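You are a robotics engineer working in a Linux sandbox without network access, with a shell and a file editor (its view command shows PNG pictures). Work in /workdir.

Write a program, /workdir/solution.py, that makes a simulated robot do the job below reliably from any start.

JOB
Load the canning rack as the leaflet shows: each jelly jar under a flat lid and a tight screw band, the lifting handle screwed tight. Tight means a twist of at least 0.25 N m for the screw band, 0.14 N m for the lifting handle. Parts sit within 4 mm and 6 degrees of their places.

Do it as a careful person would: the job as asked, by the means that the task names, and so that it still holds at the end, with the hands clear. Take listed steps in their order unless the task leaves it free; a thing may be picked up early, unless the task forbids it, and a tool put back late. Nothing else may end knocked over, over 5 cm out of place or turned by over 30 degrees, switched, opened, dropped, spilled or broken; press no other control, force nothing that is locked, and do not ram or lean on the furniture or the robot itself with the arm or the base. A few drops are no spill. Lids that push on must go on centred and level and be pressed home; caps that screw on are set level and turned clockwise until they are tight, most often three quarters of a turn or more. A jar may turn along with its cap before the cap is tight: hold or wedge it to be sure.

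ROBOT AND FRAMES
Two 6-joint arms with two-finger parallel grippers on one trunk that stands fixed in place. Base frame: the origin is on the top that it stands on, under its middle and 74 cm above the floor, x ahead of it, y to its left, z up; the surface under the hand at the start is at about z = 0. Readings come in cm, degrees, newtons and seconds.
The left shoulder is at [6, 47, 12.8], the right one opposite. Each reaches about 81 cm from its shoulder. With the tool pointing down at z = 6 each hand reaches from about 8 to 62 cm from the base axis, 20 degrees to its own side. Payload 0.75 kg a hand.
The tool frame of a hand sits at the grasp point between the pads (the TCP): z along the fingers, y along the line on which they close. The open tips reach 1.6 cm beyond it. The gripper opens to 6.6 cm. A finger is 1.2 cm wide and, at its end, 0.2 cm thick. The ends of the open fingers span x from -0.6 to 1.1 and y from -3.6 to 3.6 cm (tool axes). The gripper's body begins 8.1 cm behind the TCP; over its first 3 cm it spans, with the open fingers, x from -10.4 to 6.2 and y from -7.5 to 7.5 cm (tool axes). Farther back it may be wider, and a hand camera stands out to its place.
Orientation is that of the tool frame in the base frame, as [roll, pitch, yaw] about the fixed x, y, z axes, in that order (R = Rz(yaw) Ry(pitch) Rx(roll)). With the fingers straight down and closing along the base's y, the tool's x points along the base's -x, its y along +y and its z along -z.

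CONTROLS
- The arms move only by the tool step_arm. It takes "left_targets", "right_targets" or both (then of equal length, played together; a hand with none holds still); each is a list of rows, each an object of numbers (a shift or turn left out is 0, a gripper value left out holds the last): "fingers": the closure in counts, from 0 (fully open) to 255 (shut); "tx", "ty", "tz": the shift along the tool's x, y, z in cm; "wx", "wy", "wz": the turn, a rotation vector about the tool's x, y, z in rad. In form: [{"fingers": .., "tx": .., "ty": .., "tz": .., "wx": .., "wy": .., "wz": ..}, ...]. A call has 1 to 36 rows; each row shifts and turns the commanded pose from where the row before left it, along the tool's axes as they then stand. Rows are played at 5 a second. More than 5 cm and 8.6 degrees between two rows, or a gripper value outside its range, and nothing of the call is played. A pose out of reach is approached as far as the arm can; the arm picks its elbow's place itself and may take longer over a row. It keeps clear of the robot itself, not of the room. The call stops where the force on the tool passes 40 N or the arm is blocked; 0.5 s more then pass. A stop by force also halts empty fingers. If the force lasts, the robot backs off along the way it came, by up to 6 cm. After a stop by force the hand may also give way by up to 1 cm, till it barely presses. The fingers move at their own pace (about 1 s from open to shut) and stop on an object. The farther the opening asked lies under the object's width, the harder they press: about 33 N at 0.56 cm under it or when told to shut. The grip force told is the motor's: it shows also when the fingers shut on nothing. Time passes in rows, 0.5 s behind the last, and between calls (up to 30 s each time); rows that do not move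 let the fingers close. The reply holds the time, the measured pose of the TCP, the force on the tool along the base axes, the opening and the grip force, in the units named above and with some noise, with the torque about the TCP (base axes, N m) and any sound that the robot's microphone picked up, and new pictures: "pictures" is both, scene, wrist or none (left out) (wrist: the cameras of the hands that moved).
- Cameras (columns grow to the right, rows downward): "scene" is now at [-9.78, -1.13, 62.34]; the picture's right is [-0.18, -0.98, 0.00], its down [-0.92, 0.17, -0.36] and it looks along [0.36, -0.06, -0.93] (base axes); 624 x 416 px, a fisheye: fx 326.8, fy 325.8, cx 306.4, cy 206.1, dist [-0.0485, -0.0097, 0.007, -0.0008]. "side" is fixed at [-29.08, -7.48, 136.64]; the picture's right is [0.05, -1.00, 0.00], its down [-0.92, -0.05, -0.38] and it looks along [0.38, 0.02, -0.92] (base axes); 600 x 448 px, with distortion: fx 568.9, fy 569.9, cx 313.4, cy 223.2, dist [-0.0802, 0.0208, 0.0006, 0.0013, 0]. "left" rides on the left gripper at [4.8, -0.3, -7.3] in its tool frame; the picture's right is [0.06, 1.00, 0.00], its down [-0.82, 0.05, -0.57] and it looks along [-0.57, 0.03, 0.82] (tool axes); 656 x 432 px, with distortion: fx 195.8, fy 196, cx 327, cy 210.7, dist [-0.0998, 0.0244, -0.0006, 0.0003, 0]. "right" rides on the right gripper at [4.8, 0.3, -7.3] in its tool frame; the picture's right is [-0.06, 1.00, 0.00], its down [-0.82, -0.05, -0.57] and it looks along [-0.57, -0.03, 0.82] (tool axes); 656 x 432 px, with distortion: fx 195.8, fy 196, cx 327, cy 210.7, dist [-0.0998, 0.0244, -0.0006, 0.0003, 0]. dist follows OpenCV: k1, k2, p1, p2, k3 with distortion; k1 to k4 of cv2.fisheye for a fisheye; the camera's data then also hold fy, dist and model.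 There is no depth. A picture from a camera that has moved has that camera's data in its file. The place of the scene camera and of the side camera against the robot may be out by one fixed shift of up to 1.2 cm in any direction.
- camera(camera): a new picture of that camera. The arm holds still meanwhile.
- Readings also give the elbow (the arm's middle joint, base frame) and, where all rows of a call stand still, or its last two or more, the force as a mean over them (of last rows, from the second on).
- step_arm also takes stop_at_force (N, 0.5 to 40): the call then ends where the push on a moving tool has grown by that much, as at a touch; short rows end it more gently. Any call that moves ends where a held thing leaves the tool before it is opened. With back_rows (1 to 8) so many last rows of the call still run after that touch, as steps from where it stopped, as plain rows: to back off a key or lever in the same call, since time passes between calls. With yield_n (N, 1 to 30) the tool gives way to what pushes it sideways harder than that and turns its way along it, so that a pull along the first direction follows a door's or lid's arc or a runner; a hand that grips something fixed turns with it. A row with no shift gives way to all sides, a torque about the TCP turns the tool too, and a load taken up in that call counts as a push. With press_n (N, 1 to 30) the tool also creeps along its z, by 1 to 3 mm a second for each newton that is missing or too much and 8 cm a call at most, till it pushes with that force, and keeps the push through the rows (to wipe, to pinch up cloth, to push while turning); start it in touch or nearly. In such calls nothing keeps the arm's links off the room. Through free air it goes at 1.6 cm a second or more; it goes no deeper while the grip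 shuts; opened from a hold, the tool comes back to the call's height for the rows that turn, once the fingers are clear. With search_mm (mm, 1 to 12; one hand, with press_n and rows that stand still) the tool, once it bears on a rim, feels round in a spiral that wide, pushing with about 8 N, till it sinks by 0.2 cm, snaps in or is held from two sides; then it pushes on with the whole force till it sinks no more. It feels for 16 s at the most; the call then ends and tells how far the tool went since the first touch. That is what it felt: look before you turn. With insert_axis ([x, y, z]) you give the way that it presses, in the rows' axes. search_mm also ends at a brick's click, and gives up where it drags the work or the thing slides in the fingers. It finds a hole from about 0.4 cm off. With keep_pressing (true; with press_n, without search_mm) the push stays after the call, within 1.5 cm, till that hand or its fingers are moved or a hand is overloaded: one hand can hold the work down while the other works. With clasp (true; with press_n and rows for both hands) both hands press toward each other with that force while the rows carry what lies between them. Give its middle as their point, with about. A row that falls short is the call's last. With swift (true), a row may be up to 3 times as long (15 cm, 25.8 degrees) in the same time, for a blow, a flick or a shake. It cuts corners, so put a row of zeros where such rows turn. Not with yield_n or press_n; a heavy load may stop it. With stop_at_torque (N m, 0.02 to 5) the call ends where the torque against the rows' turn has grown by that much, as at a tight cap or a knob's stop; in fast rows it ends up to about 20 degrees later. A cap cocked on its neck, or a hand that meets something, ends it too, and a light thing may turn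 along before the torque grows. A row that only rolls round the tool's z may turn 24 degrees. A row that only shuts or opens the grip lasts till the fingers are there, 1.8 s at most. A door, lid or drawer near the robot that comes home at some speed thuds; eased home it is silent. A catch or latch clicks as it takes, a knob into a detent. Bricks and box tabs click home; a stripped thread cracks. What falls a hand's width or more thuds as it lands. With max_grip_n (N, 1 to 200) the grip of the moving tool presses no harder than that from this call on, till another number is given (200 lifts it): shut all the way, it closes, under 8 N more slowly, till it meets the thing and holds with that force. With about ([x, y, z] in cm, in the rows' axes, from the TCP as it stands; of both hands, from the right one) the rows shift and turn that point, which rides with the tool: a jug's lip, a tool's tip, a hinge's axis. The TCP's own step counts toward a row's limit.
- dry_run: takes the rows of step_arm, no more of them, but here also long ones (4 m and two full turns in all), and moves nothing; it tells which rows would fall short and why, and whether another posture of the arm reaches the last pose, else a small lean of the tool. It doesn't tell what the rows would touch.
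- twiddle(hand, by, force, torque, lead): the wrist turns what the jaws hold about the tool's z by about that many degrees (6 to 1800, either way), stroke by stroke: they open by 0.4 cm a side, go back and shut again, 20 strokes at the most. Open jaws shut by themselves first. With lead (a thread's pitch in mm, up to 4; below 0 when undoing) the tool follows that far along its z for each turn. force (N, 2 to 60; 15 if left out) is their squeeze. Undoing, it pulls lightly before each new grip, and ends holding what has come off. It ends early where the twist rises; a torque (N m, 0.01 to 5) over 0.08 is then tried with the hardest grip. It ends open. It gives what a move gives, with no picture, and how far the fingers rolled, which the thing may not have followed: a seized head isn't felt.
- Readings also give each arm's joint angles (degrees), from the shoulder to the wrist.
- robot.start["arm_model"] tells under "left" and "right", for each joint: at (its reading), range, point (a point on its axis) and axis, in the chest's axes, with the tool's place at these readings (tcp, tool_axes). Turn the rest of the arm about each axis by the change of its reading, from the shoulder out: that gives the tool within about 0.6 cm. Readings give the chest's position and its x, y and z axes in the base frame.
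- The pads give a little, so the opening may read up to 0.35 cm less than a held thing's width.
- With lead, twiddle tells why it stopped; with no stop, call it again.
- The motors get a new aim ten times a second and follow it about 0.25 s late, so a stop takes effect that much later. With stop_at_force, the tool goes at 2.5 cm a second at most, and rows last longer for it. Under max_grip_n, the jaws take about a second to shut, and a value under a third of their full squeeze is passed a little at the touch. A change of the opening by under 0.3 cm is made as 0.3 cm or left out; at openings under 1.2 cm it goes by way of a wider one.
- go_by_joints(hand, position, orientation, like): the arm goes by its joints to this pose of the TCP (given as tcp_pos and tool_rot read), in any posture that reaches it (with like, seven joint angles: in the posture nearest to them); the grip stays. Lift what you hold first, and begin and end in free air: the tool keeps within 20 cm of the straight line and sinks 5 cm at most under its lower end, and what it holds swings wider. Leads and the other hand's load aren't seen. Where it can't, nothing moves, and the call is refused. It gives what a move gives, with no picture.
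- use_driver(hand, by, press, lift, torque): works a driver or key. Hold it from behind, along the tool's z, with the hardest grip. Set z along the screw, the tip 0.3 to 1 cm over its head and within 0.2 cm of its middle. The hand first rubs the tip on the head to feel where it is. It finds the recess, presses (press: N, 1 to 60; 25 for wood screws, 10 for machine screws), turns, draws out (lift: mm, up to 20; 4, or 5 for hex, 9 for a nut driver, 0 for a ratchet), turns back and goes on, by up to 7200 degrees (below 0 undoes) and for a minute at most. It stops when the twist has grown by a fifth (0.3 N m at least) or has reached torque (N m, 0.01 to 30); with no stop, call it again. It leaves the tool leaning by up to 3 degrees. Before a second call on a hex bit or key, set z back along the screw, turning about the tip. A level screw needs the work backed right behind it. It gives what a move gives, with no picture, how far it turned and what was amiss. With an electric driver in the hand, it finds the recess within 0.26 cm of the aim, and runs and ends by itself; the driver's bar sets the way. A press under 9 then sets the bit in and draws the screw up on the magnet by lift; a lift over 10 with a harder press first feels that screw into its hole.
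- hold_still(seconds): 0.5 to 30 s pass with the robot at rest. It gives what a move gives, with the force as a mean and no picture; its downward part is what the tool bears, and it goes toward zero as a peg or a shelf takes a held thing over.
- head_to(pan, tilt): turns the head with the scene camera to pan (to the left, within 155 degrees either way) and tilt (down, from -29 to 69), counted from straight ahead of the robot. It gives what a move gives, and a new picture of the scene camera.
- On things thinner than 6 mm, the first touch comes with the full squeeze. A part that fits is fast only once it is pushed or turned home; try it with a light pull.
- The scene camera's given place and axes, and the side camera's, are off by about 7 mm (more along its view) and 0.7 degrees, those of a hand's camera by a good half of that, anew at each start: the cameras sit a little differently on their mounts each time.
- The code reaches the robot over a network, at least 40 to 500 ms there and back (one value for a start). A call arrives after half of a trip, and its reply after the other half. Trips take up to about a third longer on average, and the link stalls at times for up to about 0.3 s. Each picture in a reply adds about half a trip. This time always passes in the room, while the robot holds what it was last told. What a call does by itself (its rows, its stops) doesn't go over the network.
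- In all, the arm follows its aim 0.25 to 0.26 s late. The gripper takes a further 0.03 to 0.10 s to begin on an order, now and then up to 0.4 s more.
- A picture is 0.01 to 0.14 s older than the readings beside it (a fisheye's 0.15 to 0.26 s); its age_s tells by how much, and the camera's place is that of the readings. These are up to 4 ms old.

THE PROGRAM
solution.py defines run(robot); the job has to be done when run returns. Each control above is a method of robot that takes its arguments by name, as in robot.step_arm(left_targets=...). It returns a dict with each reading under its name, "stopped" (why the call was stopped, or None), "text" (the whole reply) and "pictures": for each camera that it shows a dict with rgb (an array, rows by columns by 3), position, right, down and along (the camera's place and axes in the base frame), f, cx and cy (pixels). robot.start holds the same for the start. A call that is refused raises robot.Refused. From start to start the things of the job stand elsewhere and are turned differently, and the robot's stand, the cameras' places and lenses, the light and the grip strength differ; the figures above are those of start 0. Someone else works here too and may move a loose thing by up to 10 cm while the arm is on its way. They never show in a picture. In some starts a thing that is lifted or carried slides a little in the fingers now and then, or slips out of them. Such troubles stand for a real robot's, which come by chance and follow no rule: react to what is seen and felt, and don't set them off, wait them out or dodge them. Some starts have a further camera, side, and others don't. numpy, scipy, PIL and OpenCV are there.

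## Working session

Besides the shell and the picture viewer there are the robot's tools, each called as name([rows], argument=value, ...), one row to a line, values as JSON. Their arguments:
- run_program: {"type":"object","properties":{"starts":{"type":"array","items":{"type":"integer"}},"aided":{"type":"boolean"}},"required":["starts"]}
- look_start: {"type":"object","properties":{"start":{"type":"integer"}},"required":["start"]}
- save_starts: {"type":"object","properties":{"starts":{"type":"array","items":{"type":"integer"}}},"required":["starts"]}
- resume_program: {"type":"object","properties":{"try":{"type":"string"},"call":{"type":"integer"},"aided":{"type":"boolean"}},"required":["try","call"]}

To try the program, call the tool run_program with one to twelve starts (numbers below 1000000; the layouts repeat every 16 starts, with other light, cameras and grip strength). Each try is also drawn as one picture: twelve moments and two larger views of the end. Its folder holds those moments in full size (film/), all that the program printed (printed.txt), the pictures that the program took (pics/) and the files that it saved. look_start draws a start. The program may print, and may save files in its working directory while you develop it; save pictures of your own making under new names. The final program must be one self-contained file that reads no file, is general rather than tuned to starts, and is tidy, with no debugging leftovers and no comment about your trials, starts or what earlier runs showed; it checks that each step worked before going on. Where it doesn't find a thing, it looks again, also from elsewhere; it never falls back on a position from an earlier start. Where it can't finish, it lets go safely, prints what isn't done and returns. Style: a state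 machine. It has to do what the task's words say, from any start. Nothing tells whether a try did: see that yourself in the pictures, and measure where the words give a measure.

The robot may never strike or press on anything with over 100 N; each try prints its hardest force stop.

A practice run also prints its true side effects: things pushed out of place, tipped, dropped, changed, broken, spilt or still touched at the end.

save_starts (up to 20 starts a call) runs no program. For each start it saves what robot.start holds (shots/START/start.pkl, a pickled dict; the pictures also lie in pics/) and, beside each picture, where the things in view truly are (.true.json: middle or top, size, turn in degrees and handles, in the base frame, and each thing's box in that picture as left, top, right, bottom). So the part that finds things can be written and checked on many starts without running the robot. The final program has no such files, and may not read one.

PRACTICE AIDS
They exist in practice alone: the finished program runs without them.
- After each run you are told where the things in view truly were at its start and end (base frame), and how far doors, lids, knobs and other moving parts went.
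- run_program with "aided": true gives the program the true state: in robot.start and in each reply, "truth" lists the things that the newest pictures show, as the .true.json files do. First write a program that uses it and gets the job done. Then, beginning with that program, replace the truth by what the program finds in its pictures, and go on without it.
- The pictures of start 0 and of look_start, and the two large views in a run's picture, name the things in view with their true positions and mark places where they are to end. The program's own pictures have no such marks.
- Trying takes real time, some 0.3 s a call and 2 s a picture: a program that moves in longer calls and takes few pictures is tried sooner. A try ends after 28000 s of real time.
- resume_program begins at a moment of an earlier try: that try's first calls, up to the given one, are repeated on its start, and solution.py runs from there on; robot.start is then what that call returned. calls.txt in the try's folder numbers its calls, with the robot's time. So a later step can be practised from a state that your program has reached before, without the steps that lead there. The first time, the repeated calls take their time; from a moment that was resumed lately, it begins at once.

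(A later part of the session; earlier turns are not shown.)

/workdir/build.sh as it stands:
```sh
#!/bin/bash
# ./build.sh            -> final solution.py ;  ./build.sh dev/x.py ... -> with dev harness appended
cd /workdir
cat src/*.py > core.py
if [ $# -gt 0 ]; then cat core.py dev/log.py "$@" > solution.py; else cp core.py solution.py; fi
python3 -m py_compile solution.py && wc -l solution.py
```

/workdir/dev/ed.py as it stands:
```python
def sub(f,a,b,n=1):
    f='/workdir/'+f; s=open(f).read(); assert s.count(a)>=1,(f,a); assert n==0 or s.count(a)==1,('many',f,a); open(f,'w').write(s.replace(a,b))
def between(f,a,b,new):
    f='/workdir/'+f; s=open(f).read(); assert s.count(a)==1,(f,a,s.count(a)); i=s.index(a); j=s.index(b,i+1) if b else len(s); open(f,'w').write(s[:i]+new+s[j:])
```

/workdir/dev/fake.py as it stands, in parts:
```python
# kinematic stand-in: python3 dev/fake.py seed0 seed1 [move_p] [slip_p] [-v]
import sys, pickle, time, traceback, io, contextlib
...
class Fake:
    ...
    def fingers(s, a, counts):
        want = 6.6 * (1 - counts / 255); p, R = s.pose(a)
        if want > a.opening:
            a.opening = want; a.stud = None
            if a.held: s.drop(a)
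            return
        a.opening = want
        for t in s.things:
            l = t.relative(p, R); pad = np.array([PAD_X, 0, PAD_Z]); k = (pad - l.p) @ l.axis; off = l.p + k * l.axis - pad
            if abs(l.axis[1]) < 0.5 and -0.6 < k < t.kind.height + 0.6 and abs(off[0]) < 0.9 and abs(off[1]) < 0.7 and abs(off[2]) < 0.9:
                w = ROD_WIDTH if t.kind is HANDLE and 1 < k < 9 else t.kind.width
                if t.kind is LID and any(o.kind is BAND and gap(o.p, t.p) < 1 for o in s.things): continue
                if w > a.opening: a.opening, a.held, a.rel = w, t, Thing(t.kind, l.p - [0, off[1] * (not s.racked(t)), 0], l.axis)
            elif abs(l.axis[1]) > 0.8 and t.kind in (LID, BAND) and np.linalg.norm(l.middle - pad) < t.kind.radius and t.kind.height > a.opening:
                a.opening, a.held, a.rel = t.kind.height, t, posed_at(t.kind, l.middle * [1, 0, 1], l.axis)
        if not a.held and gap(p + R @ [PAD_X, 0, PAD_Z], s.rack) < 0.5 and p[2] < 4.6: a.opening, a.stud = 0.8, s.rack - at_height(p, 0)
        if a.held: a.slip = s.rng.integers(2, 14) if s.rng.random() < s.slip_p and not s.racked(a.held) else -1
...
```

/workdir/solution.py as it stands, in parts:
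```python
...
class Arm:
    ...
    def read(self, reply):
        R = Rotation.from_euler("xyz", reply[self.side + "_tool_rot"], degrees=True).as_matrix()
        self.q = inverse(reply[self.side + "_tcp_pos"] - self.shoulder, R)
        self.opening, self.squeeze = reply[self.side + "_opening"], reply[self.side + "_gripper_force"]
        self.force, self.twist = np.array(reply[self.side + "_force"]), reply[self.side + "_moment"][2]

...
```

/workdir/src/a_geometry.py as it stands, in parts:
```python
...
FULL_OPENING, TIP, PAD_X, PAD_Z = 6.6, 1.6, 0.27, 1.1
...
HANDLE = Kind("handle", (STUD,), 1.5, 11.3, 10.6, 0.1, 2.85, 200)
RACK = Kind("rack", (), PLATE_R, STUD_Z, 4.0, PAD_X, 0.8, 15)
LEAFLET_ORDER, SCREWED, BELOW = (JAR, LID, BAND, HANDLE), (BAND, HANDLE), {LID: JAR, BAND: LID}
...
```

```bash
cd /workdir; mkdir -p old/v8; cp src/*.py old/v8/; python3 dev/tight.py 027; cat dev/moves.py | head -30; python3 dev/moves.py 027 2>&1 | tail -20; sed -n 80,140p dev/harness.py
```

```text
205 536 steps 3 sweep 12 band 2 jar 0 rel 2 z 7.0 7.0 N 21.2 base -0.17 0.55/0.23 0.67/0.38 0.82/0.52
205 578 steps 13 sweep 52 band 5 jar 1 rel 4 z 7.0 7.0 N 20.2 base -0.23 0.42/0.32 0.59/0.38 0.51/0.38 0.44/0.30 0.48/0.27 0.54/0.34 0.50/0.36 0.57/0.39
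205 642 steps 18 sweep 72 band 3 jar 0 rel 3 z 7.0 7.0 N 21.0 base -0.08 0.46/0.35 0.45/0.33 0.17/0.05 0.40/0.24 0.50/0.38 0.46/0.37 0.37/0.39 0.42/0.30
205 708 steps 6 sweep 24 band 2 jar 0 rel 2 z 7.0 7.0 N 20.9 base -0.1 0.61/0.35 0.55/0.27 0.47/0.28 0.39/0.27 0.50/0.30 0.71/0.43
212 758 steps 3 sweep 12 band 2 jar 1 rel 1 z 7.0 7.0 N 24.8 base -0.13 0.38/0.37 0.48/0.46 0.61/0.57
212 799 steps 5 sweep 20 band 3 jar 0 rel 3 z 7.0 7.0 N 25.3 base -0.19 0.43/0.26 0.43/0.28 0.39/0.21 0.48/0.27 0.74/0.39
212 845 steps 3 sweep 12 band 4 jar 0 rel 4 z 7.0 7.0 N 24.8 base -0.04 0.39/0.13 0.69/0.29 0.79/0.52
212 893 steps 1 sweep 4 band 2 jar 0 rel 2 z 7.0 7.0 N 24.8 base 0.13 0.58/0.61
214 660 steps 8 sweep 32 band 2 jar 0 rel 2 z 7.0 7.0 N 24.2 base 0.08 0.63/0.24 0.62/0.26 0.54/0.21 0.38/0.25 0.33/0.21 0.48/0.21 0.63/0.37 0.61/0.39
214 712 steps 6 sweep 24 band 2 jar 1 rel 1 z 7.0 7.0 N 24.9 base -0.02 0.54/0.30 0.51/0.21 0.42/0.15 0.35/0.24 0.46/0.31 0.60/0.48
214 754 steps 18 sweep 72 band 3 jar 1 rel 2 z 7.0 7.0 N 24.7 base 0.19 0.47/0.40 0.47/0.32 0.31/0.20 0.27/0.15 0.34/0.26 0.55/0.42 0.54/0.38 0.45/0.28
214 822 steps 2 sweep 8 band 3 jar 0 rel 3 z 7.0 7.0 N 24.6 base 0.08 0.47/0.17 0.76/0.42
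215 593 steps 3 sweep 12 band 1 jar -1 rel 2 z 7.0 7.0 N 31.3 base -0.13 0.40/0.03 0.64/0.25 0.83/0.44
215 632 steps 5 sweep 20 band 2 jar 0 rel 2 z 7.0 7.0 N 31.9 base 0.13 0.56/0.29 0.47/0.27 0.25/0.21 0.48/0.37 0.63/0.44
215 675 steps 2 sweep 8 band 5 jar 1 rel 4 z 7.0 7.0 N 31.5 base -0.05 0.50/0.51 0.71/0.73
215 718 steps 2 sweep 8 band 3 jar 1 rel 2 z 7.0 7.0 N 32.3 base -0.01 0.61/0.33 0.80/0.59
301 547 steps 1 sweep 4 band 2 jar 0 rel 2 z 7.0 7.0 N 33.1 base -0.12 0.85/0.49
301 589 steps 1 sweep 4 band 3 jar 0 rel 3 z 7.0 7.0 N 32.4 base -0.05 0.92/0.61
301 628 steps 1 sweep 4 band 2 jar 0 rel 2 z 7.0 7.0 N 33.1 base -0.09 0.62/0.39
301 670 steps 3 sweep 12 band 3 jar 0 rel 3 z 7.0 7.0 N 33.1 base -0.07 0.38/0.35 0.46/0.32 0.63/0.50
303 602 steps 4 sweep 16 band 3 jar 0 rel 3 z 7.0 7.0 N 32.8 base -0.02 0.64/0.31 0.61/0.29 0.44/0.22 0.80/0.43
303 647 steps 5 sweep 20 band 3 jar 1 rel 2 z 7.0 7.0 N 32.7 base -0.02 0.65/0.38 0.63/0.38 0.52/0.36 0.42/0.28 0.57/0.55
303 691 steps 4 sweep 16 band 2 jar 0 rel 2 z 7.0 7.0 N 32.1 base -0.23 0.26/0.19 0.38/0.18 0.51/0.45 0.71/0.44
303 736 steps 1 sweep 4 band 2 jar 0 rel 2 z 7.0 7.0 N 32.5 base 0.11 0.73/0.42
import sys, glob, os, numpy as np
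exec(open('/workdir/dev/log.py').read())
for d in sorted(glob.glob('/workdir/runs/0*')):
    if not os.path.exists(d+'/log.pkl') or int(os.path.basename(d)[:3])<16: continue
    L=readlog(d); T=[(n,o.get('time'),o['truth']) for name,k,o,n in L if o and o.get('pictures') and o.get('truth')]
    if len(T)<10: continue
    T0=T[0][2]; first=next((n for name,k,o,n in L if name=='step_arm' and any(r.get('fingers',0)>200 for r in (k.get('left_targets') or k.get('right_targets')))),1e9)
    out=[]; seen=[]
    for n,t,tr in T:
        for x in tr:
            if x['name'] in ('canning rack','lid board','leaflet') or n<first:
                ds=[np.hypot(*(np.array(x['centre'])-y['centre'])[:2]) for y in T0+seen if y['name']==x['name']]
                if ds and min(ds)>2: seen.append(x); out.append('%s n%d t%.0f by %.1f to %s'%(x['name'],n,t,min(ds),x['centre']))
    print(os.path.basename(d),first,out)
024_start206 36 []
024_start207 36 []
024_start208 35 []
024_start209 34 []
024_start210 37 []
024_start211 36 []
025_start202 36 []
025_start205 34 []
025_start212 35 []
025_start213 35 []
025_start214 35 []
025_start215 37 []
025_start216 37 []
025_start217 35 []
027_start205 35 []
027_start212 37 []
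027_start214 35 []
027_start215 38 []
027_start301 35 []
027_start303 34 []
hook(Job, 'spot_again', lambda h, job, arm, thing: say('spot', thing.p, '->', brief(h['r'])))
hook(None, 'measure_held', lambda h, view, load, p, R: say('held', 'unseen' if h['r'] is load else 'shift %s' % (h['r'].p - load.p), 'axis', h['r'].axis, off_truth(h['r'].carried(p, R))))
hook(Room, 'survey', lambda h, room, view: [say('   survey', brief(t)) for t in room.things])
hook(None, 'find_anyhow', lambda h, views, kind, centre, leniency: say('anyhow', kind.name, centre, len(views), [brief(t) + ' axis %s' % t.axis for t in h['r']]))
hook(Room, 'plan_any_grip', lambda h, room, thing: say('any grip', brief(thing), thing.axis, h['r'] and (h['r'][0].side, h['r'][1], 'along', h['r'][2][:, 2], 'across', h['r'][2][:, 1], h['r'][3])))
hook(Room, 'plan_laying', lambda h, room, arm, taker: say('laying', arm.load.p, arm.load.axis, laying(arm.load), h['r'] and (h['r'][0].p, h['r'][1] / DEG)))
hook(None, 'shifted', lambda h, view, thing, *a, **k: h['who'] == 'fetch_anyhow' and say('shifted', thing.p, '->', brief(h['r'])))
def run(robot):
    robot = G['robot'] = Logged(robot)
    G['start'] = {k: ({c: dict(p, rgb=p['rgb'][:4, :4]) for c, p in v.items()} if k == 'pictures' else v) for k, v in robot.start.items()}
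    job = G['job'] = restore(robot, RESUME) if RESUME else Job(robot)
    if RESUME and 'prepare' in globals(): prepare(job)
    while job.state:
        name = job.state.__name__
        if name not in ('choose', 'deliver'):
            print(robot.n, 't=%.0f' % robot.time, name, job.arm and job.arm.side, job.thing and job.thing.kind.name, job.number, flush=True)
        pickle.dump(snapshot(job), open('state_%d.pkl' % robot.n, 'wb'))
        if STOP_AT and STOP_AT(job): print('STOP_AT'); return
        try:
            job.step()
        except Exception:
            print(traceback.format_exc()); return
    print('END calls', robot.n, 'time', robot.time, 'troubles', job.troubles)
```

```bash
cd /workdir; python3 dev/moves.py 2>&1 | grep -v '\[\]$' | cut -c1-250; cat > dev/cfg_draw.py <<'E'
CUP_REACH, STUD_REACH, SLANT_REACH = 52.0, 50.0, 67.0
STOP_AT = lambda job: job.troubles > 3 or len(job.room.racked) >= 1
E
./build.sh dev/harness.py dev/cfg_draw.py
```

```text
017_start0 216 ['canning rack n319 t472 by 3.4 to [30.7, -2.9, 1.7]']
018_start105 36 ['homemade jelly jar n23 t46 by 7.8 to [42.3, 25.1, 3.3]']
020_start114 34 ['homemade jelly jar n18 t36 by 7.1 to [31.4, 8.9, 3.3]']
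022_start106 40 ['homemade jelly jar n24 t62 by 8.5 to [13.4, -7.0, 3.3]']
022_start114 35 ['leaflet n408 t777 by 6.3 to [65.3, -23.5, 13.3]']
2411 solution.py
```

run_program(starts=[206,209,211,212], aided=true)

```text
start 206: the program ran to its end; ended at 88 s after 51 calls; force stops 0; side effects: none; picture: runs/028_start206/film.png
truly, at the start (base frame, cm): canning rack middle [30.3, 0.5, 1.7], turned -88.0 degrees; homemade jelly jar middle [33.2, 16.7, 3.3], turned 7.0 degrees; flat lid middle [41.1, -15.1, 1.7], turned -83.0 degrees; homemade jelly jar middle [25.2, 41.9, 3.3], turned 30.0 degrees; flat lid middle [42.0, -23.0, 1.7], turned -83.0 degrees; homemade jelly jar middle [39.0, 31.9, 3.3], turned 69.0 degrees; flat lid middle [43.0, -30.9, 1.7], turned -83.0 degrees; homemade jelly jar middle [24.9, 27.1, 3.3], turned -144.0 degrees; flat lid middle [43.9, -38.9, 1.7], turned -83.0 degrees; screw band middle [15.3, 2.5, 0.7], turned 95.0 degrees; screw band middle [28.0, -50.4, 0.7], turned -178.0 degrees; screw band middle [19.5, -46.1, 0.7], turned 178.0 degrees; screw band middle [22.4, -19.8, 0.7], turned -92.0 degrees; lifting handle middle [3.1, 19.9, 1.5], turned -42.0 degrees; lid board middle [42.5, -27.0, 0.7], turned -83.0 degrees; leaflet middle [61.5, 3.6, 13.3], turned -95.0 degrees
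truly, at the end (base frame, cm): canning rack middle [30.3, 0.5, 1.7], turned -88.0 degrees; homemade jelly jar middle [25.6, 4.9, 4.0], turned 155.0 degrees; flat lid middle [41.1, -15.1, 1.7], turned -83.0 degrees; homemade jelly jar middle [25.2, 41.9, 3.3], turned 30.0 degrees; flat lid middle [42.0, -23.0, 1.7], turned -83.0 degrees; homemade jelly jar middle [39.0, 31.9, 3.3], turned 69.0 degrees; flat lid middle [43.0, -30.9, 1.7], turned -83.0 degrees; homemade jelly jar middle [24.9, 27.1, 3.3], turned -144.0 degrees; flat lid middle [43.9, -38.9, 1.7], turned -83.0 degrees; screw band middle [15.3, 2.5, 0.7], turned 95.0 degrees; screw band middle [28.0, -50.4, 0.7], turned -178.0 degrees; screw band middle [19.5, -46.1, 0.7], turned 178.0 degrees; screw band middle [22.4, -19.8, 0.7], turned -92.0 degrees; lifting handle middle [3.1, 19.9, 1.5], turned -42.0 degrees; lid board middle [42.5, -27.0, 0.7], turned -83.0 degrees; leaflet middle [61.5, 3.6, 13.3], turned -95.0 degrees
51 STOP_AT

start 209: the program ran to its end; ended at 130 s after 74 calls; force stops 0; side effects: none; picture: runs/028_start209/film.png
truly, at the start (base frame, cm): canning rack middle [35.1, 10.6, 1.7], turned 93.0 degrees; homemade jelly jar middle [31.5, 31.8, 3.3], turned 176.0 degrees; flat lid middle [26.6, -6.2, 1.7], turned -83.0 degrees; homemade jelly jar middle [21.7, 33.0, 3.3], turned -121.0 degrees; flat lid middle [27.6, -14.1, 1.7], turned -83.0 degrees; homemade jelly jar middle [44.0, 45.4, 3.3], turned 57.0 degrees; flat lid middle [28.6, -22.1, 1.7], turned -83.0 degrees; homemade jelly jar middle [17.6, 15.1, 3.3], turned -122.0 degrees; flat lid middle [29.6, -30.0, 1.7], turned -83.0 degrees; screw band middle [14.6, 0.9, 0.7], turned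 115.0 degrees; screw band middle [18.5, -15.8, 0.7], turned -13.0 degrees; screw band middle [41.9, -9.8, 0.7], turned 74.0 degrees; screw band middle [2.7, -24.6, 0.7], turned 47.0 degrees; lifting handle middle [16.9, 26.5, 1.5], turned -63.0 degrees; lid board middle [28.1, -18.1, 0.7], turned -83.0 degrees; leaflet middle [62.8, 6.1, 13.3], turned -103.0 degrees
truly, at the end (base frame, cm): canning rack middle [31.0, 8.3, 1.7], turned 92.0 degrees; homemade jelly jar middle [31.5, 31.8, 3.3], turned 176.0 degrees; flat lid middle [26.6, -6.2, 1.7], turned -83.0 degrees; homemade jelly jar middle [21.7, 33.0, 3.3], turned -121.0 degrees; flat lid middle [27.6, -14.1, 1.7], turned -83.0 degrees; homemade jelly jar middle [44.0, 45.4, 3.3], turned 57.0 degrees; flat lid middle [28.6, -22.1, 1.7], turned -83.0 degrees; homemade jelly jar middle [35.6, 13.1, 4.0], turned 4.0 degrees; flat lid middle [29.6, -30.0, 1.7], turned -83.0 degrees; screw band middle [14.6, 0.9, 0.7], turned 115.0 degrees; screw band middle [18.5, -15.8, 0.7], turned -13.0 degrees; screw band middle [41.9, -9.8, 0.7], turned 74.0 degrees; screw band middle [2.7, -24.6, 0.7], turned 47.0 degrees; lifting handle middle [16.9, 26.5, 1.5], turned -63.0 degrees; leaflet middle [62.8, 6.1, 13.3], turned -103.0 degrees; lid board middle [28.1, -18.1, 0.7], turned -83.0 degrees
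74 STOP_AT

start 211: the program ran to its end; ended at 137 s after 76 calls; force stops 0; side effects: none; picture: runs/028_start211/film.png
truly, at the start (base frame, cm): canning rack middle [30.6, 1.9, 1.7], turned -78.0 degrees; homemade jelly jar middle [12.2, 15.8, 3.3], turned 10.0 degrees; flat lid middle [28.2, -15.5, 1.7], turned -88.0 degrees; homemade jelly jar middle [19.4, 37.9, 3.3], turned 17.0 degrees; flat lid middle [28.5, -23.5, 1.7], turned -88.0 degrees; homemade jelly jar middle [21.7, 20.5, 3.3], turned -50.0 degrees; flat lid middle [28.7, -31.5, 1.7], turned -88.0 degrees; homemade jelly jar middle [39.1, 28.8, 3.3], turned 115.0 degrees; flat lid middle [28.9, -39.5, 1.7], turned -88.0 degrees; screw band middle [10.6, -0.9, 0.7], turned -11.0 degrees; screw band middle [43.1, -31.0, 0.7], turned -29.0 degrees; screw band middle [16.8, -33.7, 0.7], turned -102.0 degrees; screw band middle [17.7, -18.0, 0.7], turned 162.0 degrees; lifting handle middle [14.3, 30.5, 1.5], turned 174.0 degrees; lid board middle [28.6, -27.5, 0.7], turned -88.0 degrees; leaflet middle [60.9, 4.0, 13.3], turned -99.0 degrees
truly, at the end (base frame, cm): canning rack middle [25.7, 1.8, 1.7], turned -74.0 degrees; homemade jelly jar middle [12.2, 15.8, 3.3], turned 10.0 degrees; flat lid middle [28.2, -15.5, 1.7], turned -88.0 degrees; homemade jelly jar middle [19.4, 37.9, 3.3], turned 17.0 degrees; flat lid middle [28.5, -23.5, 1.7], turned -88.0 degrees; homemade jelly jar middle [20.1, 5.0, 4.0], turned 88.0 degrees; flat lid middle [28.7, -31.5, 1.7], turned -88.0 degrees; homemade jelly jar middle [39.1, 28.8, 3.3], turned 115.0 degrees; flat lid middle [28.9, -39.5, 1.7], turned -88.0 degrees; screw band middle [10.6, -0.9, 0.7], turned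 -11.0 degrees; screw band middle [43.1, -31.0, 0.7], turned -29.0 degrees; screw band middle [16.8, -33.7, 0.7], turned -102.0 degrees; screw band middle [17.7, -18.0, 0.7], turned 162.0 degrees; lifting handle middle [14.3, 30.5, 1.5], turned 174.0 degrees; lid board middle [28.6, -27.5, 0.7], turned -88.0 degrees; leaflet middle [60.9, 4.0, 13.3], turned -99.0 degrees
76 STOP_AT

start 212: the program ran to its end; ended at 118 s after 73 calls; force stops 0; side effects: none; picture: runs/028_start212/film.png
truly, at the start (base frame, cm): canning rack middle [34.2, -10.3, 1.7], turned 90.0 degrees; homemade jelly jar middle [25.3, 15.4, 3.3], turned 119.0 degrees; flat lid middle [29.6, -25.5, 1.7], turned -88.0 degrees; homemade jelly jar middle [12.0, 14.6, 3.3], turned -106.0 degrees; flat lid middle [29.9, -33.5, 1.7], turned -88.0 degrees; homemade jelly jar middle [36.3, 8.2, 3.3], turned -175.0 degrees; flat lid middle [30.2, -41.4, 1.7], turned -88.0 degrees; homemade jelly jar middle [44.7, 18.9, 3.3], turned 107.0 degrees; flat lid middle [30.5, -49.4, 1.7], turned -88.0 degrees; screw band middle [21.1, -32.5, 0.7], turned -118.0 degrees; screw band middle [19.8, -42.2, 0.7], turned 122.0 degrees; screw band middle [16.0, -58.0, 0.7], turned -10.0 degrees; screw band middle [47.7, -50.7, 0.7], turned -126.0 degrees; lifting handle middle [17.9, 31.5, 1.5], turned -32.0 degrees; lid board middle [30.0, -37.5, 0.7], turned -88.0 degrees
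truly, at the end (base frame, cm): canning rack middle [30.8, -9.1, 1.7], turned 89.0 degrees; homemade jelly jar middle [25.3, 15.4, 3.3], turned 119.0 degrees; flat lid middle [29.6, -25.5, 1.7], turned -88.0 degrees; homemade jelly jar middle [26.3, -4.5, 4.0], turned 70.0 degrees; flat lid middle [29.9, -33.5, 1.7], turned -88.0 degrees; homemade jelly jar middle [36.3, 8.2, 3.3], turned -175.0 degrees; flat lid middle [30.2, -41.4, 1.7], turned -88.0 degrees; homemade jelly jar middle [44.7, 18.9, 3.3], turned 107.0 degrees; flat lid middle [30.5, -49.4, 1.7], turned -88.0 degrees; screw band middle [21.1, -32.5, 0.7], turned -118.0 degrees; screw band middle [19.8, -42.2, 0.7], turned 122.0 degrees; screw band middle [16.0, -58.0, 0.7], turned -10.0 degrees; screw band middle [47.7, -50.7, 0.7], turned -126.0 degrees; lifting handle middle [17.9, 31.5, 1.5], turned -32.0 degrees; lid board middle [30.0, -37.5, 0.7], turned -88.0 degrees; leaflet middle [63.1, -17.2, 13.3], turned -96.0 degrees
73 STOP_AT
```

```bash
cd /workdir; for s in 209 211 212; do grep -A12 "draw_rack" runs/028_start$s/verbose.txt | cut -c1-170 | head -9; done; grep -c . runs/028_start206/verbose.txt; ./build.sh; python3 -m pyflakes solution.py 2>&1 | head; grep -n -i -E "start [0-9]|run 0|debug|truth|open\(" solution.py | head
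```

```text
22 t=49 draw_rack right None None
    24 rack True [34.97 11.01] 3.7 [-0.13  0.41]
    26 settle left [35.14 10.8   5.79] from [ 0.04 -0.01  0.  ] to [ 0.04 -0.01  0.  ] tilt 0.3 calls 0
    30 creep left 0.08 [35.14 10.8   4.  ] miss [ 0.04 -0.02  0.08] F [ 1.9 -2.8  5.5] calls 4
    32 grip left 0.53 16.9 moved [-0.   -0.05 -0.05] M [0.23 0.3  0.  ]
    39 rack True [30.95  8.6 ] 3.0 [-0.05  0.3 ]
39 t=78 survey left None None
    41    survey jar [17.   15.25  0.  ] 0.77 err [-0.6   0.15  0.  ] tilt 0.0/0.0 BIG
    41    survey jar [21.   33.25  0.  ] 0.72 err [-0.7   0.25  0.  ] tilt 0.0/0.0 BIG
22 t=50 draw_rack right None None
    24 rack True [30.59  1.99] 12.0 [-0.01  0.09]
    26 settle left [30.72  1.76  5.75] from [-0.   -0.06  0.  ] to [-0.   -0.06  0.  ] tilt 0.7 calls 0
    30 creep left -0.06 [30.72  1.76  4.  ] miss [-0.06  0.05 -0.06] F [ 0.5 -1.2  3.9] calls 4
    32 grip left 0.52 16.7 moved [-0.01 -0.    0.  ] M [-0.14  0.    0.03]
    39 rack True [25.69  1.91] 15.7 [-0.01  0.11]
39 t=80 survey left None None
    41    survey jar [12.   15.75  0.  ] 0.74 err [-0.2  -0.05  0.  ] tilt 0.0/0.0
    41    survey jar [21.25 20.25  0.  ] 0.69 err [-0.45 -0.25  0.  ] tilt 0.0/0.0 BIG
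22 t=43 draw_rack left None None
    24 rack True [ 33.71 -10.17] -0.1 [-0.49  0.13]
    27 settle right [33.87 -9.95  5.43] from [ 0.08 -0.25  0.  ] to [ 0.08 -0.01  0.23] tilt 0.2 calls 1
    30 creep left 0.11 [33.87 -9.95  4.  ] miss [0.   0.04 0.11] F [2.  1.6 5. ] calls 3
    32 grip right 0.52 15.3 moved [ 0.03 -0.06 -0.02] M [-0.22  0.05 -0.04]
    39 rack True [30.29 -8.96] -0.8 [-0.41  0.14]
39 t=70 survey right None None
    41    survey jar [11.25 14.5   0.  ] 0.78 err [-0.75 -0.1   0.  ] tilt 0.0/0.0 BIG
    41    survey jar [24.5 15.5  0. ] 0.69 err [-0.8  0.1  0. ] tilt 0.0/0.0 BIG
50
2278 solution.py
python3.13: No module named pyflakes
```

View /workdir/runs/028_start209/film.png

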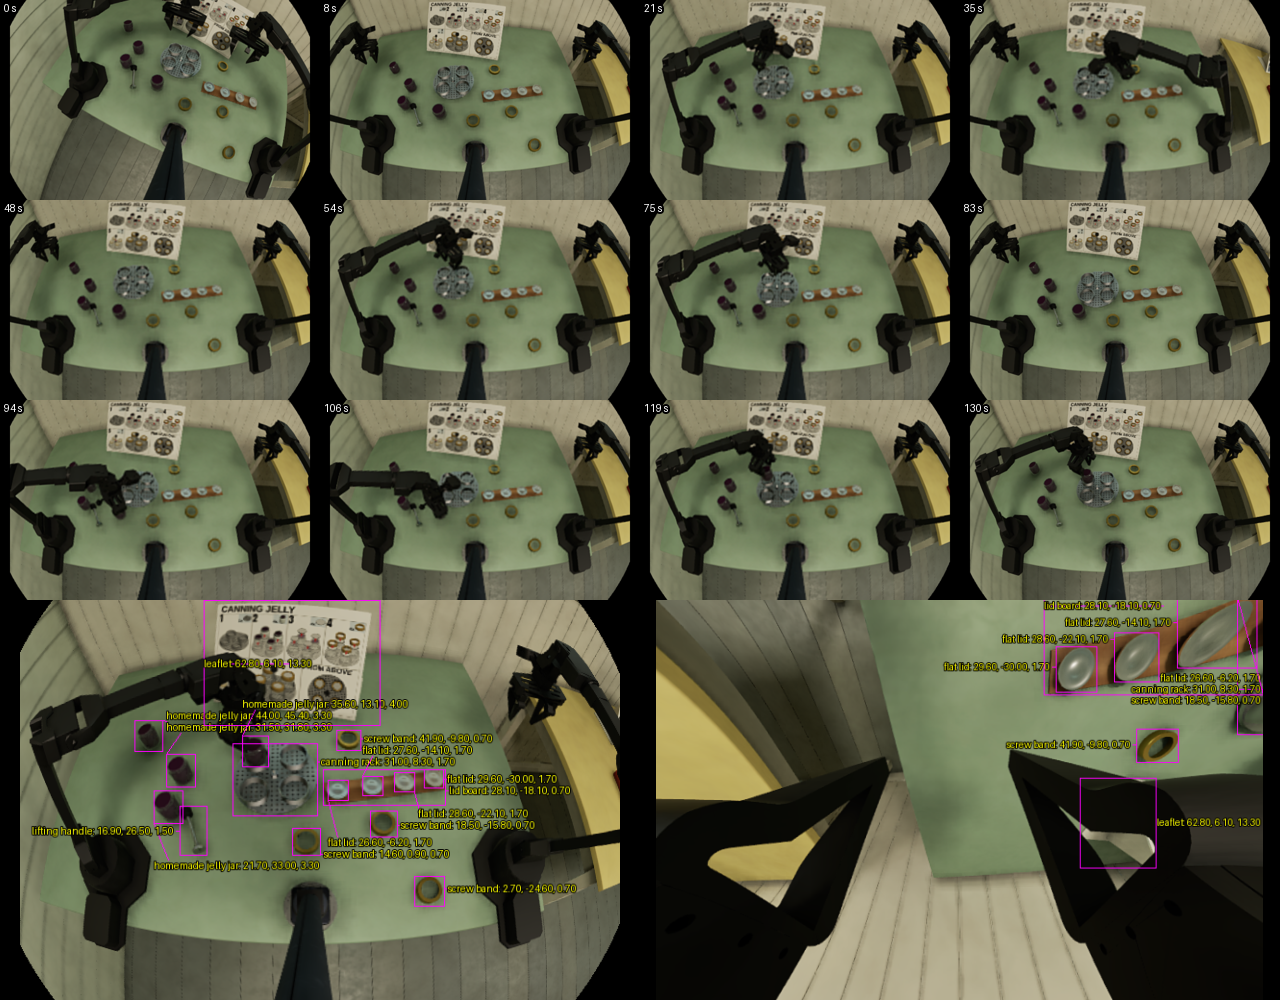

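```bash
cd /workdir; cat > /tmp/e5.py <<'E'
exec(open('/workdir/dev/ed.py').read())
sub('src/a_geometry.py','4.0, PAD_X, 0.8, 15)','4.0, PAD_X, 0.55, 15)')
sub('dev/fake.py','a.opening, a.stud = 0.8,','a.opening, a.stud = 0.55,')
E
python3 /tmp/e5.py; ./build.sh; python3 dev/fake.py 2001 2002; cp src/*.py old/v8/; cp solution.py old/v8/solution_final.py; md5sum solution.py; tail -5 solution.py
```

```text
2278 solution.py
2001 L1 OK calls 981 rows 4499 cpu 17 {'relay': 6, 'survey': 3, 'search': 0, 'recover': 0, 'examine': 1, 'fetch_anyhow': 1, 'draw_rack': 1} [36.67 10.28]
2060cb0a05f88db610bd9819e9e7dc0b  solution.py

def run(robot):
    job = Job(robot)
    while job.state:
        job.step()
```

run_program(starts=[308,309,310,311,312,313])

```text
start 308: the program ran to its end; ended at 3513 s after 1671 calls; force stops 0; side effects: none; picture: runs/029_start308/film.png
truly, at the start (base frame, cm): canning rack middle [34.2, -10.3, 1.7], turned 90.0 degrees; homemade jelly jar middle [25.3, 15.4, 3.3], turned 119.0 degrees; flat lid middle [29.6, -25.5, 1.7], turned -88.0 degrees; homemade jelly jar middle [12.0, 14.6, 3.3], turned -106.0 degrees; flat lid middle [29.9, -33.5, 1.7], turned -88.0 degrees; homemade jelly jar middle [36.3, 8.2, 3.3], turned -175.0 degrees; flat lid middle [30.2, -41.4, 1.7], turned -88.0 degrees; homemade jelly jar middle [44.7, 18.9, 3.3], turned 107.0 degrees; flat lid middle [30.5, -49.4, 1.7], turned -88.0 degrees; screw band middle [21.1, -32.5, 0.7], turned -118.0 degrees; screw band middle [19.8, -42.2, 0.7], turned 122.0 degrees; screw band middle [16.0, -58.0, 0.7], turned -10.0 degrees; screw band middle [47.7, -50.7, 0.7], turned -126.0 degrees; lifting handle middle [17.9, 31.5, 1.5], turned -32.0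 degrees; lid board middle [30.0, -37.5, 0.7], turned -88.0 degrees
truly, at the end (base frame, cm): canning rack middle [34.1, -10.3, 1.7], turned 90.0 degrees; homemade jelly jar middle [29.6, -5.7, 4.0], turned 148.0 degrees; flat lid middle [38.7, -5.9, 7.3], turned 115.0 degrees; homemade jelly jar middle [38.7, -14.9, 4.0], turned 156.0 degrees; flat lid middle [29.6, -5.7, 7.3], turned -37.0 degrees; homemade jelly jar middle [38.7, -5.8, 4.0], turned 54.0 degrees; flat lid middle [29.6, -14.8, 7.3], turned 58.0 degrees; homemade jelly jar middle [29.5, -14.8, 4.0], turned 147.0 degrees; flat lid middle [38.8, -14.9, 7.3], turned -112.0 degrees; screw band middle [29.6, -5.7, 7.0], turned -75.0 degrees; screw band middle [29.5, -14.8, 7.0], turned 168.0 degrees; screw band middle [38.7, -14.9, 7.0], turned 124.0 degrees; screw band middle [38.7, -5.8, 7.0], turned -61.0 degrees; lifting handle middle [34.1, -10.3, 7.7], turned -134.0 degrees; lid board middle [30.0, -37.5, 0.7], turned -88.0 degrees; leaflet middle [63.1, -17.2, 13.3], turned -96.0 degrees
put_in_rack: the jar has left the fingers
fetch: the right hand was stopped: out of reach
fetch_anyhow: the fingers did not get the band
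fetch: the right hand was stopped: out of reach
put_in_rack: the right hand was stopped: stopped in row 4 (right hand): the held thing left the tool; the commanded pose is now the measured one
The rack is loaded. Twists felt, in N m: band 0.51, band 0.52, band 0.45, band 0.73, handle 0.28.

start 309: the program ran to its end; ended at 1754 s after 1094 calls; force stops 0; side effects: none; picture: runs/029_start309/film.png
truly, at the start (base frame, cm): canning rack middle [26.2, 10.5, 1.7], turned 95.0 degrees; homemade jelly jar middle [-1.4, 22.3, 3.3], turned 111.0 degrees; flat lid middle [26.0, -7.1, 1.7], turned -90.0 degrees; homemade jelly jar middle [13.9, 29.5, 3.3], turned 13.0 degrees; flat lid middle [25.9, -15.1, 1.7], turned -90.0 degrees; homemade jelly jar middle [19.4, 46.4, 3.3], turned -68.0 degrees; flat lid middle [25.8, -23.1, 1.7], turned -90.0 degrees; homemade jelly jar middle [29.2, 30.1, 3.3], turned -105.0 degrees; flat lid middle [25.8, -31.1, 1.7], turned -90.0 degrees; screw band middle [7.6, -9.5, 0.7], turned 103.0 degrees; screw band middle [45.8, -14.7, 0.7], turned -177.0 degrees; screw band middle [7.7, -31.8, 0.7], turned -153.0 degrees; screw band middle [17.1, -34.4, 0.7], turned -86.0 degrees; lifting handle middle [26.6, 50.7, 1.5], turned 71.0 degrees; leaflet middle [53.3, 13.2, 13.3], turned -81.0 degrees; lid board middle [25.9, -19.1, 0.7], turned -90.0 degrees
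truly, at the end (base frame, cm): canning rack middle [26.3, 10.4, 1.7], turned 95.0 degrees; homemade jelly jar middle [30.4, 15.4, 4.0], turned -88.0 degrees; flat lid middle [30.4, 15.4, 7.3], turned -134.0 degrees; homemade jelly jar middle [21.4, 14.6, 4.0], turned 155.0 degrees; flat lid middle [22.1, 5.4, 7.3], turned 20.0 degrees; homemade jelly jar middle [31.3, 6.3, 4.0], turned -99.0 degrees; flat lid middle [31.3, 6.3, 7.3], turned -167.0 degrees; homemade jelly jar middle [22.0, 5.4, 4.0], turned 81.0 degrees; flat lid middle [21.4, 14.6, 7.3], turned -70.0 degrees; screw band middle [30.4, 15.4, 7.0], turned 123.0 degrees; screw band middle [31.3, 6.3, 7.0], turned 27.0 degrees; screw band middle [21.4, 14.6, 7.0], turned -135.0 degrees; screw band middle [22.0, 5.4, 7.0], turned -44.0 degrees; lifting handle middle [26.3, 10.4, 7.7], turned -170.0 degrees; lid board middle [25.9, -19.1, 0.7], turned -90.0 degrees; leaflet middle [53.3, 13.2, 13.3], turned -81.0 degrees
fetch: the right hand was stopped: out of reach
fetch: the right hand was stopped: out of reach
The rack is loaded. Twists felt, in N m: band 0.57, band 0.48, band 0.40, band 0.49, handle 0.30.

start 310: the program ran to its end; ended at 1625 s after 1053 calls; force stops 0; side effects: none; picture: runs/029_start310/film.png
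truly, at the start (base frame, cm): canning rack middle [31.4, 8.5, 1.7], turned 90.0 degrees; homemade jelly jar middle [10.3, 9.3, 3.3], turned -176.0 degrees; flat lid middle [30.9, -8.7, 1.7], turned -93.0 degrees; homemade jelly jar middle [16.6, 34.5, 3.3], turned 76.0 degrees; flat lid middle [30.5, -16.7, 1.7], turned -93.0 degrees; homemade jelly jar middle [22.4, 49.3, 3.3], turned -176.0 degrees; flat lid middle [30.1, -24.7, 1.7], turned -93.0 degrees; homemade jelly jar middle [34.7, 38.2, 3.3], turned 22.0 degrees; flat lid middle [29.7, -32.7, 1.7], turned -93.0 degrees; screw band middle [46.4, -14.5, 0.7], turned -48.0 degrees; screw band middle [7.2, -16.6, 0.7], turned -3.0 degrees; screw band middle [10.5, -1.5, 0.7], turned -163.0 degrees; screw band middle [9.3, -28.9, 0.7], turned 116.0 degrees; lifting handle middle [21.4, 25.2, 1.5], turned -33.0 degrees; lid board middle [30.3, -20.7, 0.7], turned -93.0 degrees; leaflet middle [56.7, 14.5, 13.3], turned -88.0 degrees
truly, at the end (base frame, cm): canning rack middle [31.4, 8.5, 1.7], turned 90.0 degrees; homemade jelly jar middle [35.9, 13.1, 4.0], turned 9.0 degrees; flat lid middle [36.0, 3.9, 7.3], turned 31.0 degrees; homemade jelly jar middle [26.8, 13.1, 4.0], turned -161.0 degrees; flat lid middle [26.8, 13.0, 7.3], turned 47.0 degrees; homemade jelly jar middle [36.0, 4.0, 4.0], turned -165.0 degrees; flat lid middle [26.9, 4.0, 7.3], turned -18.0 degrees; homemade jelly jar middle [26.9, 4.0, 4.0], turned -142.0 degrees; flat lid middle [35.9, 13.1, 7.3], turned 85.0 degrees; screw band middle [36.0, 4.0, 7.0], turned 157.0 degrees; screw band middle [26.8, 13.1, 7.0], turned 29.0 degrees; screw band middle [26.9, 4.0, 7.0], turned -106.0 degrees; screw band middle [35.9, 13.1,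 7.0], turned 128.0 degrees; lifting handle middle [31.4, 8.5, 7.7], turned 172.0 degrees; lid board middle [30.3, -20.7, 0.7], turned -93.0 degrees; leaflet middle [56.7, 14.5, 13.3], turned -88.0 degrees
The rack is loaded. Twists felt, in N m: band 0.39, band 0.39, band 0.53, band 0.51, handle 0.29.

start 311: the program ran to its end; ended at 1842 s after 1063 calls; force stops 0; side effects: none; picture: runs/029_start311/film.png
truly, at the start (base frame, cm): canning rack middle [28.8, 0.0, 1.7], turned -90.0 degrees; homemade jelly jar middle [23.5, 18.5, 3.3], turned 86.0 degrees; flat lid middle [30.6, -19.2, 1.7], turned -89.0 degrees; homemade jelly jar middle [29.0, 42.3, 3.3], turned -153.0 degrees; flat lid middle [30.8, -27.2, 1.7], turned -89.0 degrees; homemade jelly jar middle [39.4, 18.2, 3.3], turned -94.0 degrees; flat lid middle [30.9, -35.2, 1.7], turned -89.0 degrees; homemade jelly jar middle [51.4, 23.7, 3.3], turned -120.0 degrees; flat lid middle [31.0, -43.2, 1.7], turned -89.0 degrees; screw band middle [21.3, -17.6, 0.7], turned -85.0 degrees; screw band middle [19.2, -25.8, 0.7], turned 82.0 degrees; screw band middle [6.0, -28.0, 0.7], turned 103.0 degrees; screw band middle [4.6, -11.8, 0.7], turned 123.0 degrees; lifting handle middle [30.5, 26.0, 1.5], turned 164.0 degrees; lid board middle [30.8, -31.2, 0.7], turned -89.0 degrees; leaflet middle [58.8, -10.9, 13.3], turned -80.0 degrees
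truly, at the end (base frame, cm): canning rack middle [28.8, 0.2, 1.7], turned -90.0 degrees; homemade jelly jar middle [24.3, -4.3, 4.0], turned -134.0 degrees; flat lid middle [33.5, -4.3, 7.3], turned 119.0 degrees; homemade jelly jar middle [33.5, -4.3, 4.0], turned 41.0 degrees; flat lid middle [24.0, 4.8, 7.3], turned 47.0 degrees; homemade jelly jar middle [24.1, 4.8, 4.0], turned 30.0 degrees; flat lid middle [33.3, 4.8, 7.3], turned -27.0 degrees; homemade jelly jar middle [33.3, 4.8, 4.0], turned -102.0 degrees; flat lid middle [24.3, -4.3, 7.3], turned 76.0 degrees; screw band middle [33.5, -4.3, 7.0], turned -62.0 degrees; screw band middle [24.3, -4.3, 7.0], turned 104.0 degrees; screw band middle [33.3, 4.8, 7.0], turned 4.0 degrees; screw band middle [24.1, 4.8, 7.0], turned -115.0 degrees; lifting handle middle [28.8, 0.2, 7.7], turned -180.0 degrees; lid board middle [30.8, -31.2, 0.7], turned -89.0 degrees; leaflet middle [58.8, -10.9, 13.3], turned -80.0 degrees
The rack is loaded. Twists felt, in N m: band 0.43, band 0.49, band 0.58, band 0.40, handle 0.29.

start 312: the program ran to its end; ended at 2327 s after 1062 calls; force stops 0; side effects: none; picture: runs/029_start312/film.png
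truly, at the start (base frame, cm): canning rack middle [28.8, 10.0, 1.7], turned -90.0 degrees; homemade jelly jar middle [40.0, 37.1, 3.3], turned 69.0 degrees; flat lid middle [28.3, -6.0, 1.7], turned -83.0 degrees; homemade jelly jar middle [29.9, 39.0, 3.3], turned 82.0 degrees; flat lid middle [29.4, -14.0, 1.7], turned -83.0 degrees; homemade jelly jar middle [30.2, 28.2, 3.3], turned -153.0 degrees; flat lid middle [30.4, -21.9, 1.7], turned -83.0 degrees; homemade jelly jar middle [20.0, 52.3, 3.3], turned -74.0 degrees; flat lid middle [31.4, -29.8, 1.7], turned -83.0 degrees; screw band middle [13.6, 20.5, 0.7], turned -161.0 degrees; screw band middle [42.5, -29.9, 0.7], turned 91.0 degrees; screw band middle [33.6, -39.8, 0.7], turned 156.0 degrees; screw band middle [14.0, -21.7, 0.7], turned -56.0 degrees; lifting handle middle [36.8, 50.3, 1.5], turned -109.0 degrees; lid board middle [29.9, -17.9, 0.7], turned -83.0 degrees; leaflet middle [56.5, 8.8, 13.3], turned -91.0 degrees
truly, at the end (base frame, cm): canning rack middle [28.8, 10.0, 1.7], turned -90.0 degrees; homemade jelly jar middle [24.2, 5.4, 4.0], turned -86.0 degrees; flat lid middle [31.4, -2.2, 0.6], turned -62.0 degrees; homemade jelly jar middle [24.3, 14.4, 4.0], turned 131.0 degrees; flat lid middle [25.9, -10.2, 0.8], turned 132.0 degrees; homemade jelly jar middle [33.4, 14.5, 4.0], turned -38.0 degrees; flat lid middle [27.9, -9.2, 0.8], turned -1.0 degrees; homemade jelly jar middle [33.5, 5.4, 4.0], turned -106.0 degrees; flat lid middle [31.7, -29.8, 1.7], turned -86.0 degrees; screw band middle [13.6, 20.5, 0.7], turned -161.0 degrees; screw band middle [42.5, -29.9, 0.7], turned 91.0 degrees; screw band middle [33.6, -39.8, 0.7], turned 156.0 degrees; screw band middle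 [14.0, -21.7, 0.7], turned -56.0 degrees; lifting handle middle [36.8, 50.3, 1.5], turned -109.0 degrees; lid board middle [31.0, -17.8, 0.7], turned -86.0 degrees
put_in_rack: the jar has left the fingers
fetch_anyhow: the left hand was stopped: out of reach
put_in_rack: the right hand was stopped: stopped in row 11 (right hand): the held thing left the tool; the commanded pose is now the measured one
fetch_anyhow: the fingers did not get the lid
fetch_anyhow: the fingers did not get the lid
fetch_anyhow: the fingers did not get the lid
Not done: lids: 4 not in place, 0 not tight.
Not done: bands: 4 not in place, 4 not tight.
Not done: handles: 1 not in place, 1 not tight.

start 313: the program ran to its end; ended at 2307 s after 1120 calls; force stops 0; side effects: none; picture: runs/029_start313/film.png
truly, at the start (base frame, cm): canning rack middle [27.4, 10.6, 1.7], turned -87.0 degrees; homemade jelly jar middle [35.8, 29.4, 3.3], turned -27.0 degrees; flat lid middle [35.8, -8.4, 1.7], turned -69.0 degrees; homemade jelly jar middle [23.9, 42.8, 3.3], turned 51.0 degrees; flat lid middle [38.6, -15.9, 1.7], turned -69.0 degrees; homemade jelly jar middle [19.9, 56.4, 3.3], turned 96.0 degrees; flat lid middle [41.5, -23.4, 1.7], turned -69.0 degrees; homemade jelly jar middle [19.0, 31.8, 3.3], turned 58.0 degrees; flat lid middle [44.3, -30.8, 1.7], turned -69.0 degrees; screw band middle [14.3, -7.3, 0.7], turned 55.0 degrees; screw band middle [22.9, -32.3, 0.7], turned -48.0 degrees; screw band middle [24.8, -18.3, 0.7], turned -78.0 degrees; screw band middle [11.8, -22.1, 0.7], turned 41.0 degrees; lifting handle middle [43.5, 41.6, 1.5], turned -130.0 degrees; lid board middle [40.0, -19.6, 0.7], turned -69.0 degrees; leaflet middle [62.6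, 9.3, 13.3], turned -81.0 degrees
truly, at the end (base frame, cm): canning rack middle [27.4, 10.6, 1.7], turned -87.0 degrees; homemade jelly jar middle [23.1, 5.7, 4.0], turned 175.0 degrees; flat lid middle [32.1, 6.3, 7.3], turned 132.0 degrees; homemade jelly jar middle [22.7, 14.9, 4.0], turned -151.0 degrees; flat lid middle [23.0, 5.7, 7.3], turned -12.0 degrees; homemade jelly jar middle [32.1, 6.3, 4.0], turned 17.0 degrees; flat lid middle [26.6, 10.8, 2.9], turned -90.0 degrees; homemade jelly jar middle [31.9, 15.5, 4.0], turned -173.0 degrees; flat lid middle [31.8, 15.4, 7.3], turned -38.0 degrees; screw band middle [31.9, 15.5, 7.0], turned 106.0 degrees; screw band middle [27.3, 10.6, 1.4], turned 100.0 degrees; screw band middle [32.1, 6.3, 7.0], turned -27.0 degrees; screw band middle [23.1, 5.7, 7.0], turned 48.0 degrees; lifting handle middle [43.5, 41.6, 1.5], turned -130.0 degrees; lid board middle [40.0, -19.6, 0.7], turned -69.0 degrees
screw_band: the fingers did not get the band
inspect: the band is not in its place
fetch_anyhow: the band cannot be gripped where it is
fetch_anyhow: the band cannot be gripped where it is
fetch_anyhow: the band cannot be gripped where it is
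fetch_anyhow: the band cannot be gripped where it is
fetch_anyhow: the band cannot be gripped where it is
fetch_anyhow: the band cannot be gripped where it is
fetch_anyhow: the band cannot be gripped where it is
fetch_anyhow: the band cannot be gripped where it is
fetch_anyhow: the band cannot be gripped where it is
fetch_anyhow: the band cannot be gripped where it is
Not done: bands: 1 not in place, 4 not tight.
Not done: handles: 1 not in place, 1 not tight.
```

```bash
cd /workdir; ls runs/029_start312 runs/029_start312/pics | head -30; ls runs/029_start312/pics | wc -l; head -5 runs/029_start312/calls.txt; cat runs/029_start312/printed.txt
```

```text
runs/029_start312:
calls.txt
film
film.png
pics
printed.txt
solution.py

runs/029_start312/pics:
000_left.json
000_left.png
000_right.json
000_right.png
000_scene.json
000_scene.png
000_side.json
000_side.png
004_scene.json
004_scene.png
006_left.json
006_left.png
009_left.json
009_left.png
012_left.json
012_left.png
014_left.json
014_left.png
019_right.json
019_right.png
021_right.json
772
1 2.8 s step_arm
2 6.8 s step_arm
3 8.3 s head_to
4 11.9 s step_arm
5 13.0 s step_arm
put_in_rack: the jar has left the fingers
fetch_anyhow: the left hand was stopped: out of reach
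put_in_rack: the right hand was stopped: stopped in row 11 (right hand): the held thing left the tool; the commanded pose is now the measured one
fetch_anyhow: the fingers did not get the lid
fetch_anyhow: the fingers did not get the lid
fetch_anyhow: the fingers did not get the lid
Not done: lids: 4 not in place, 0 not tight.
Not done: bands: 4 not in place, 4 not tight.
Not done: handles: 1 not in place, 1 not tight.
```

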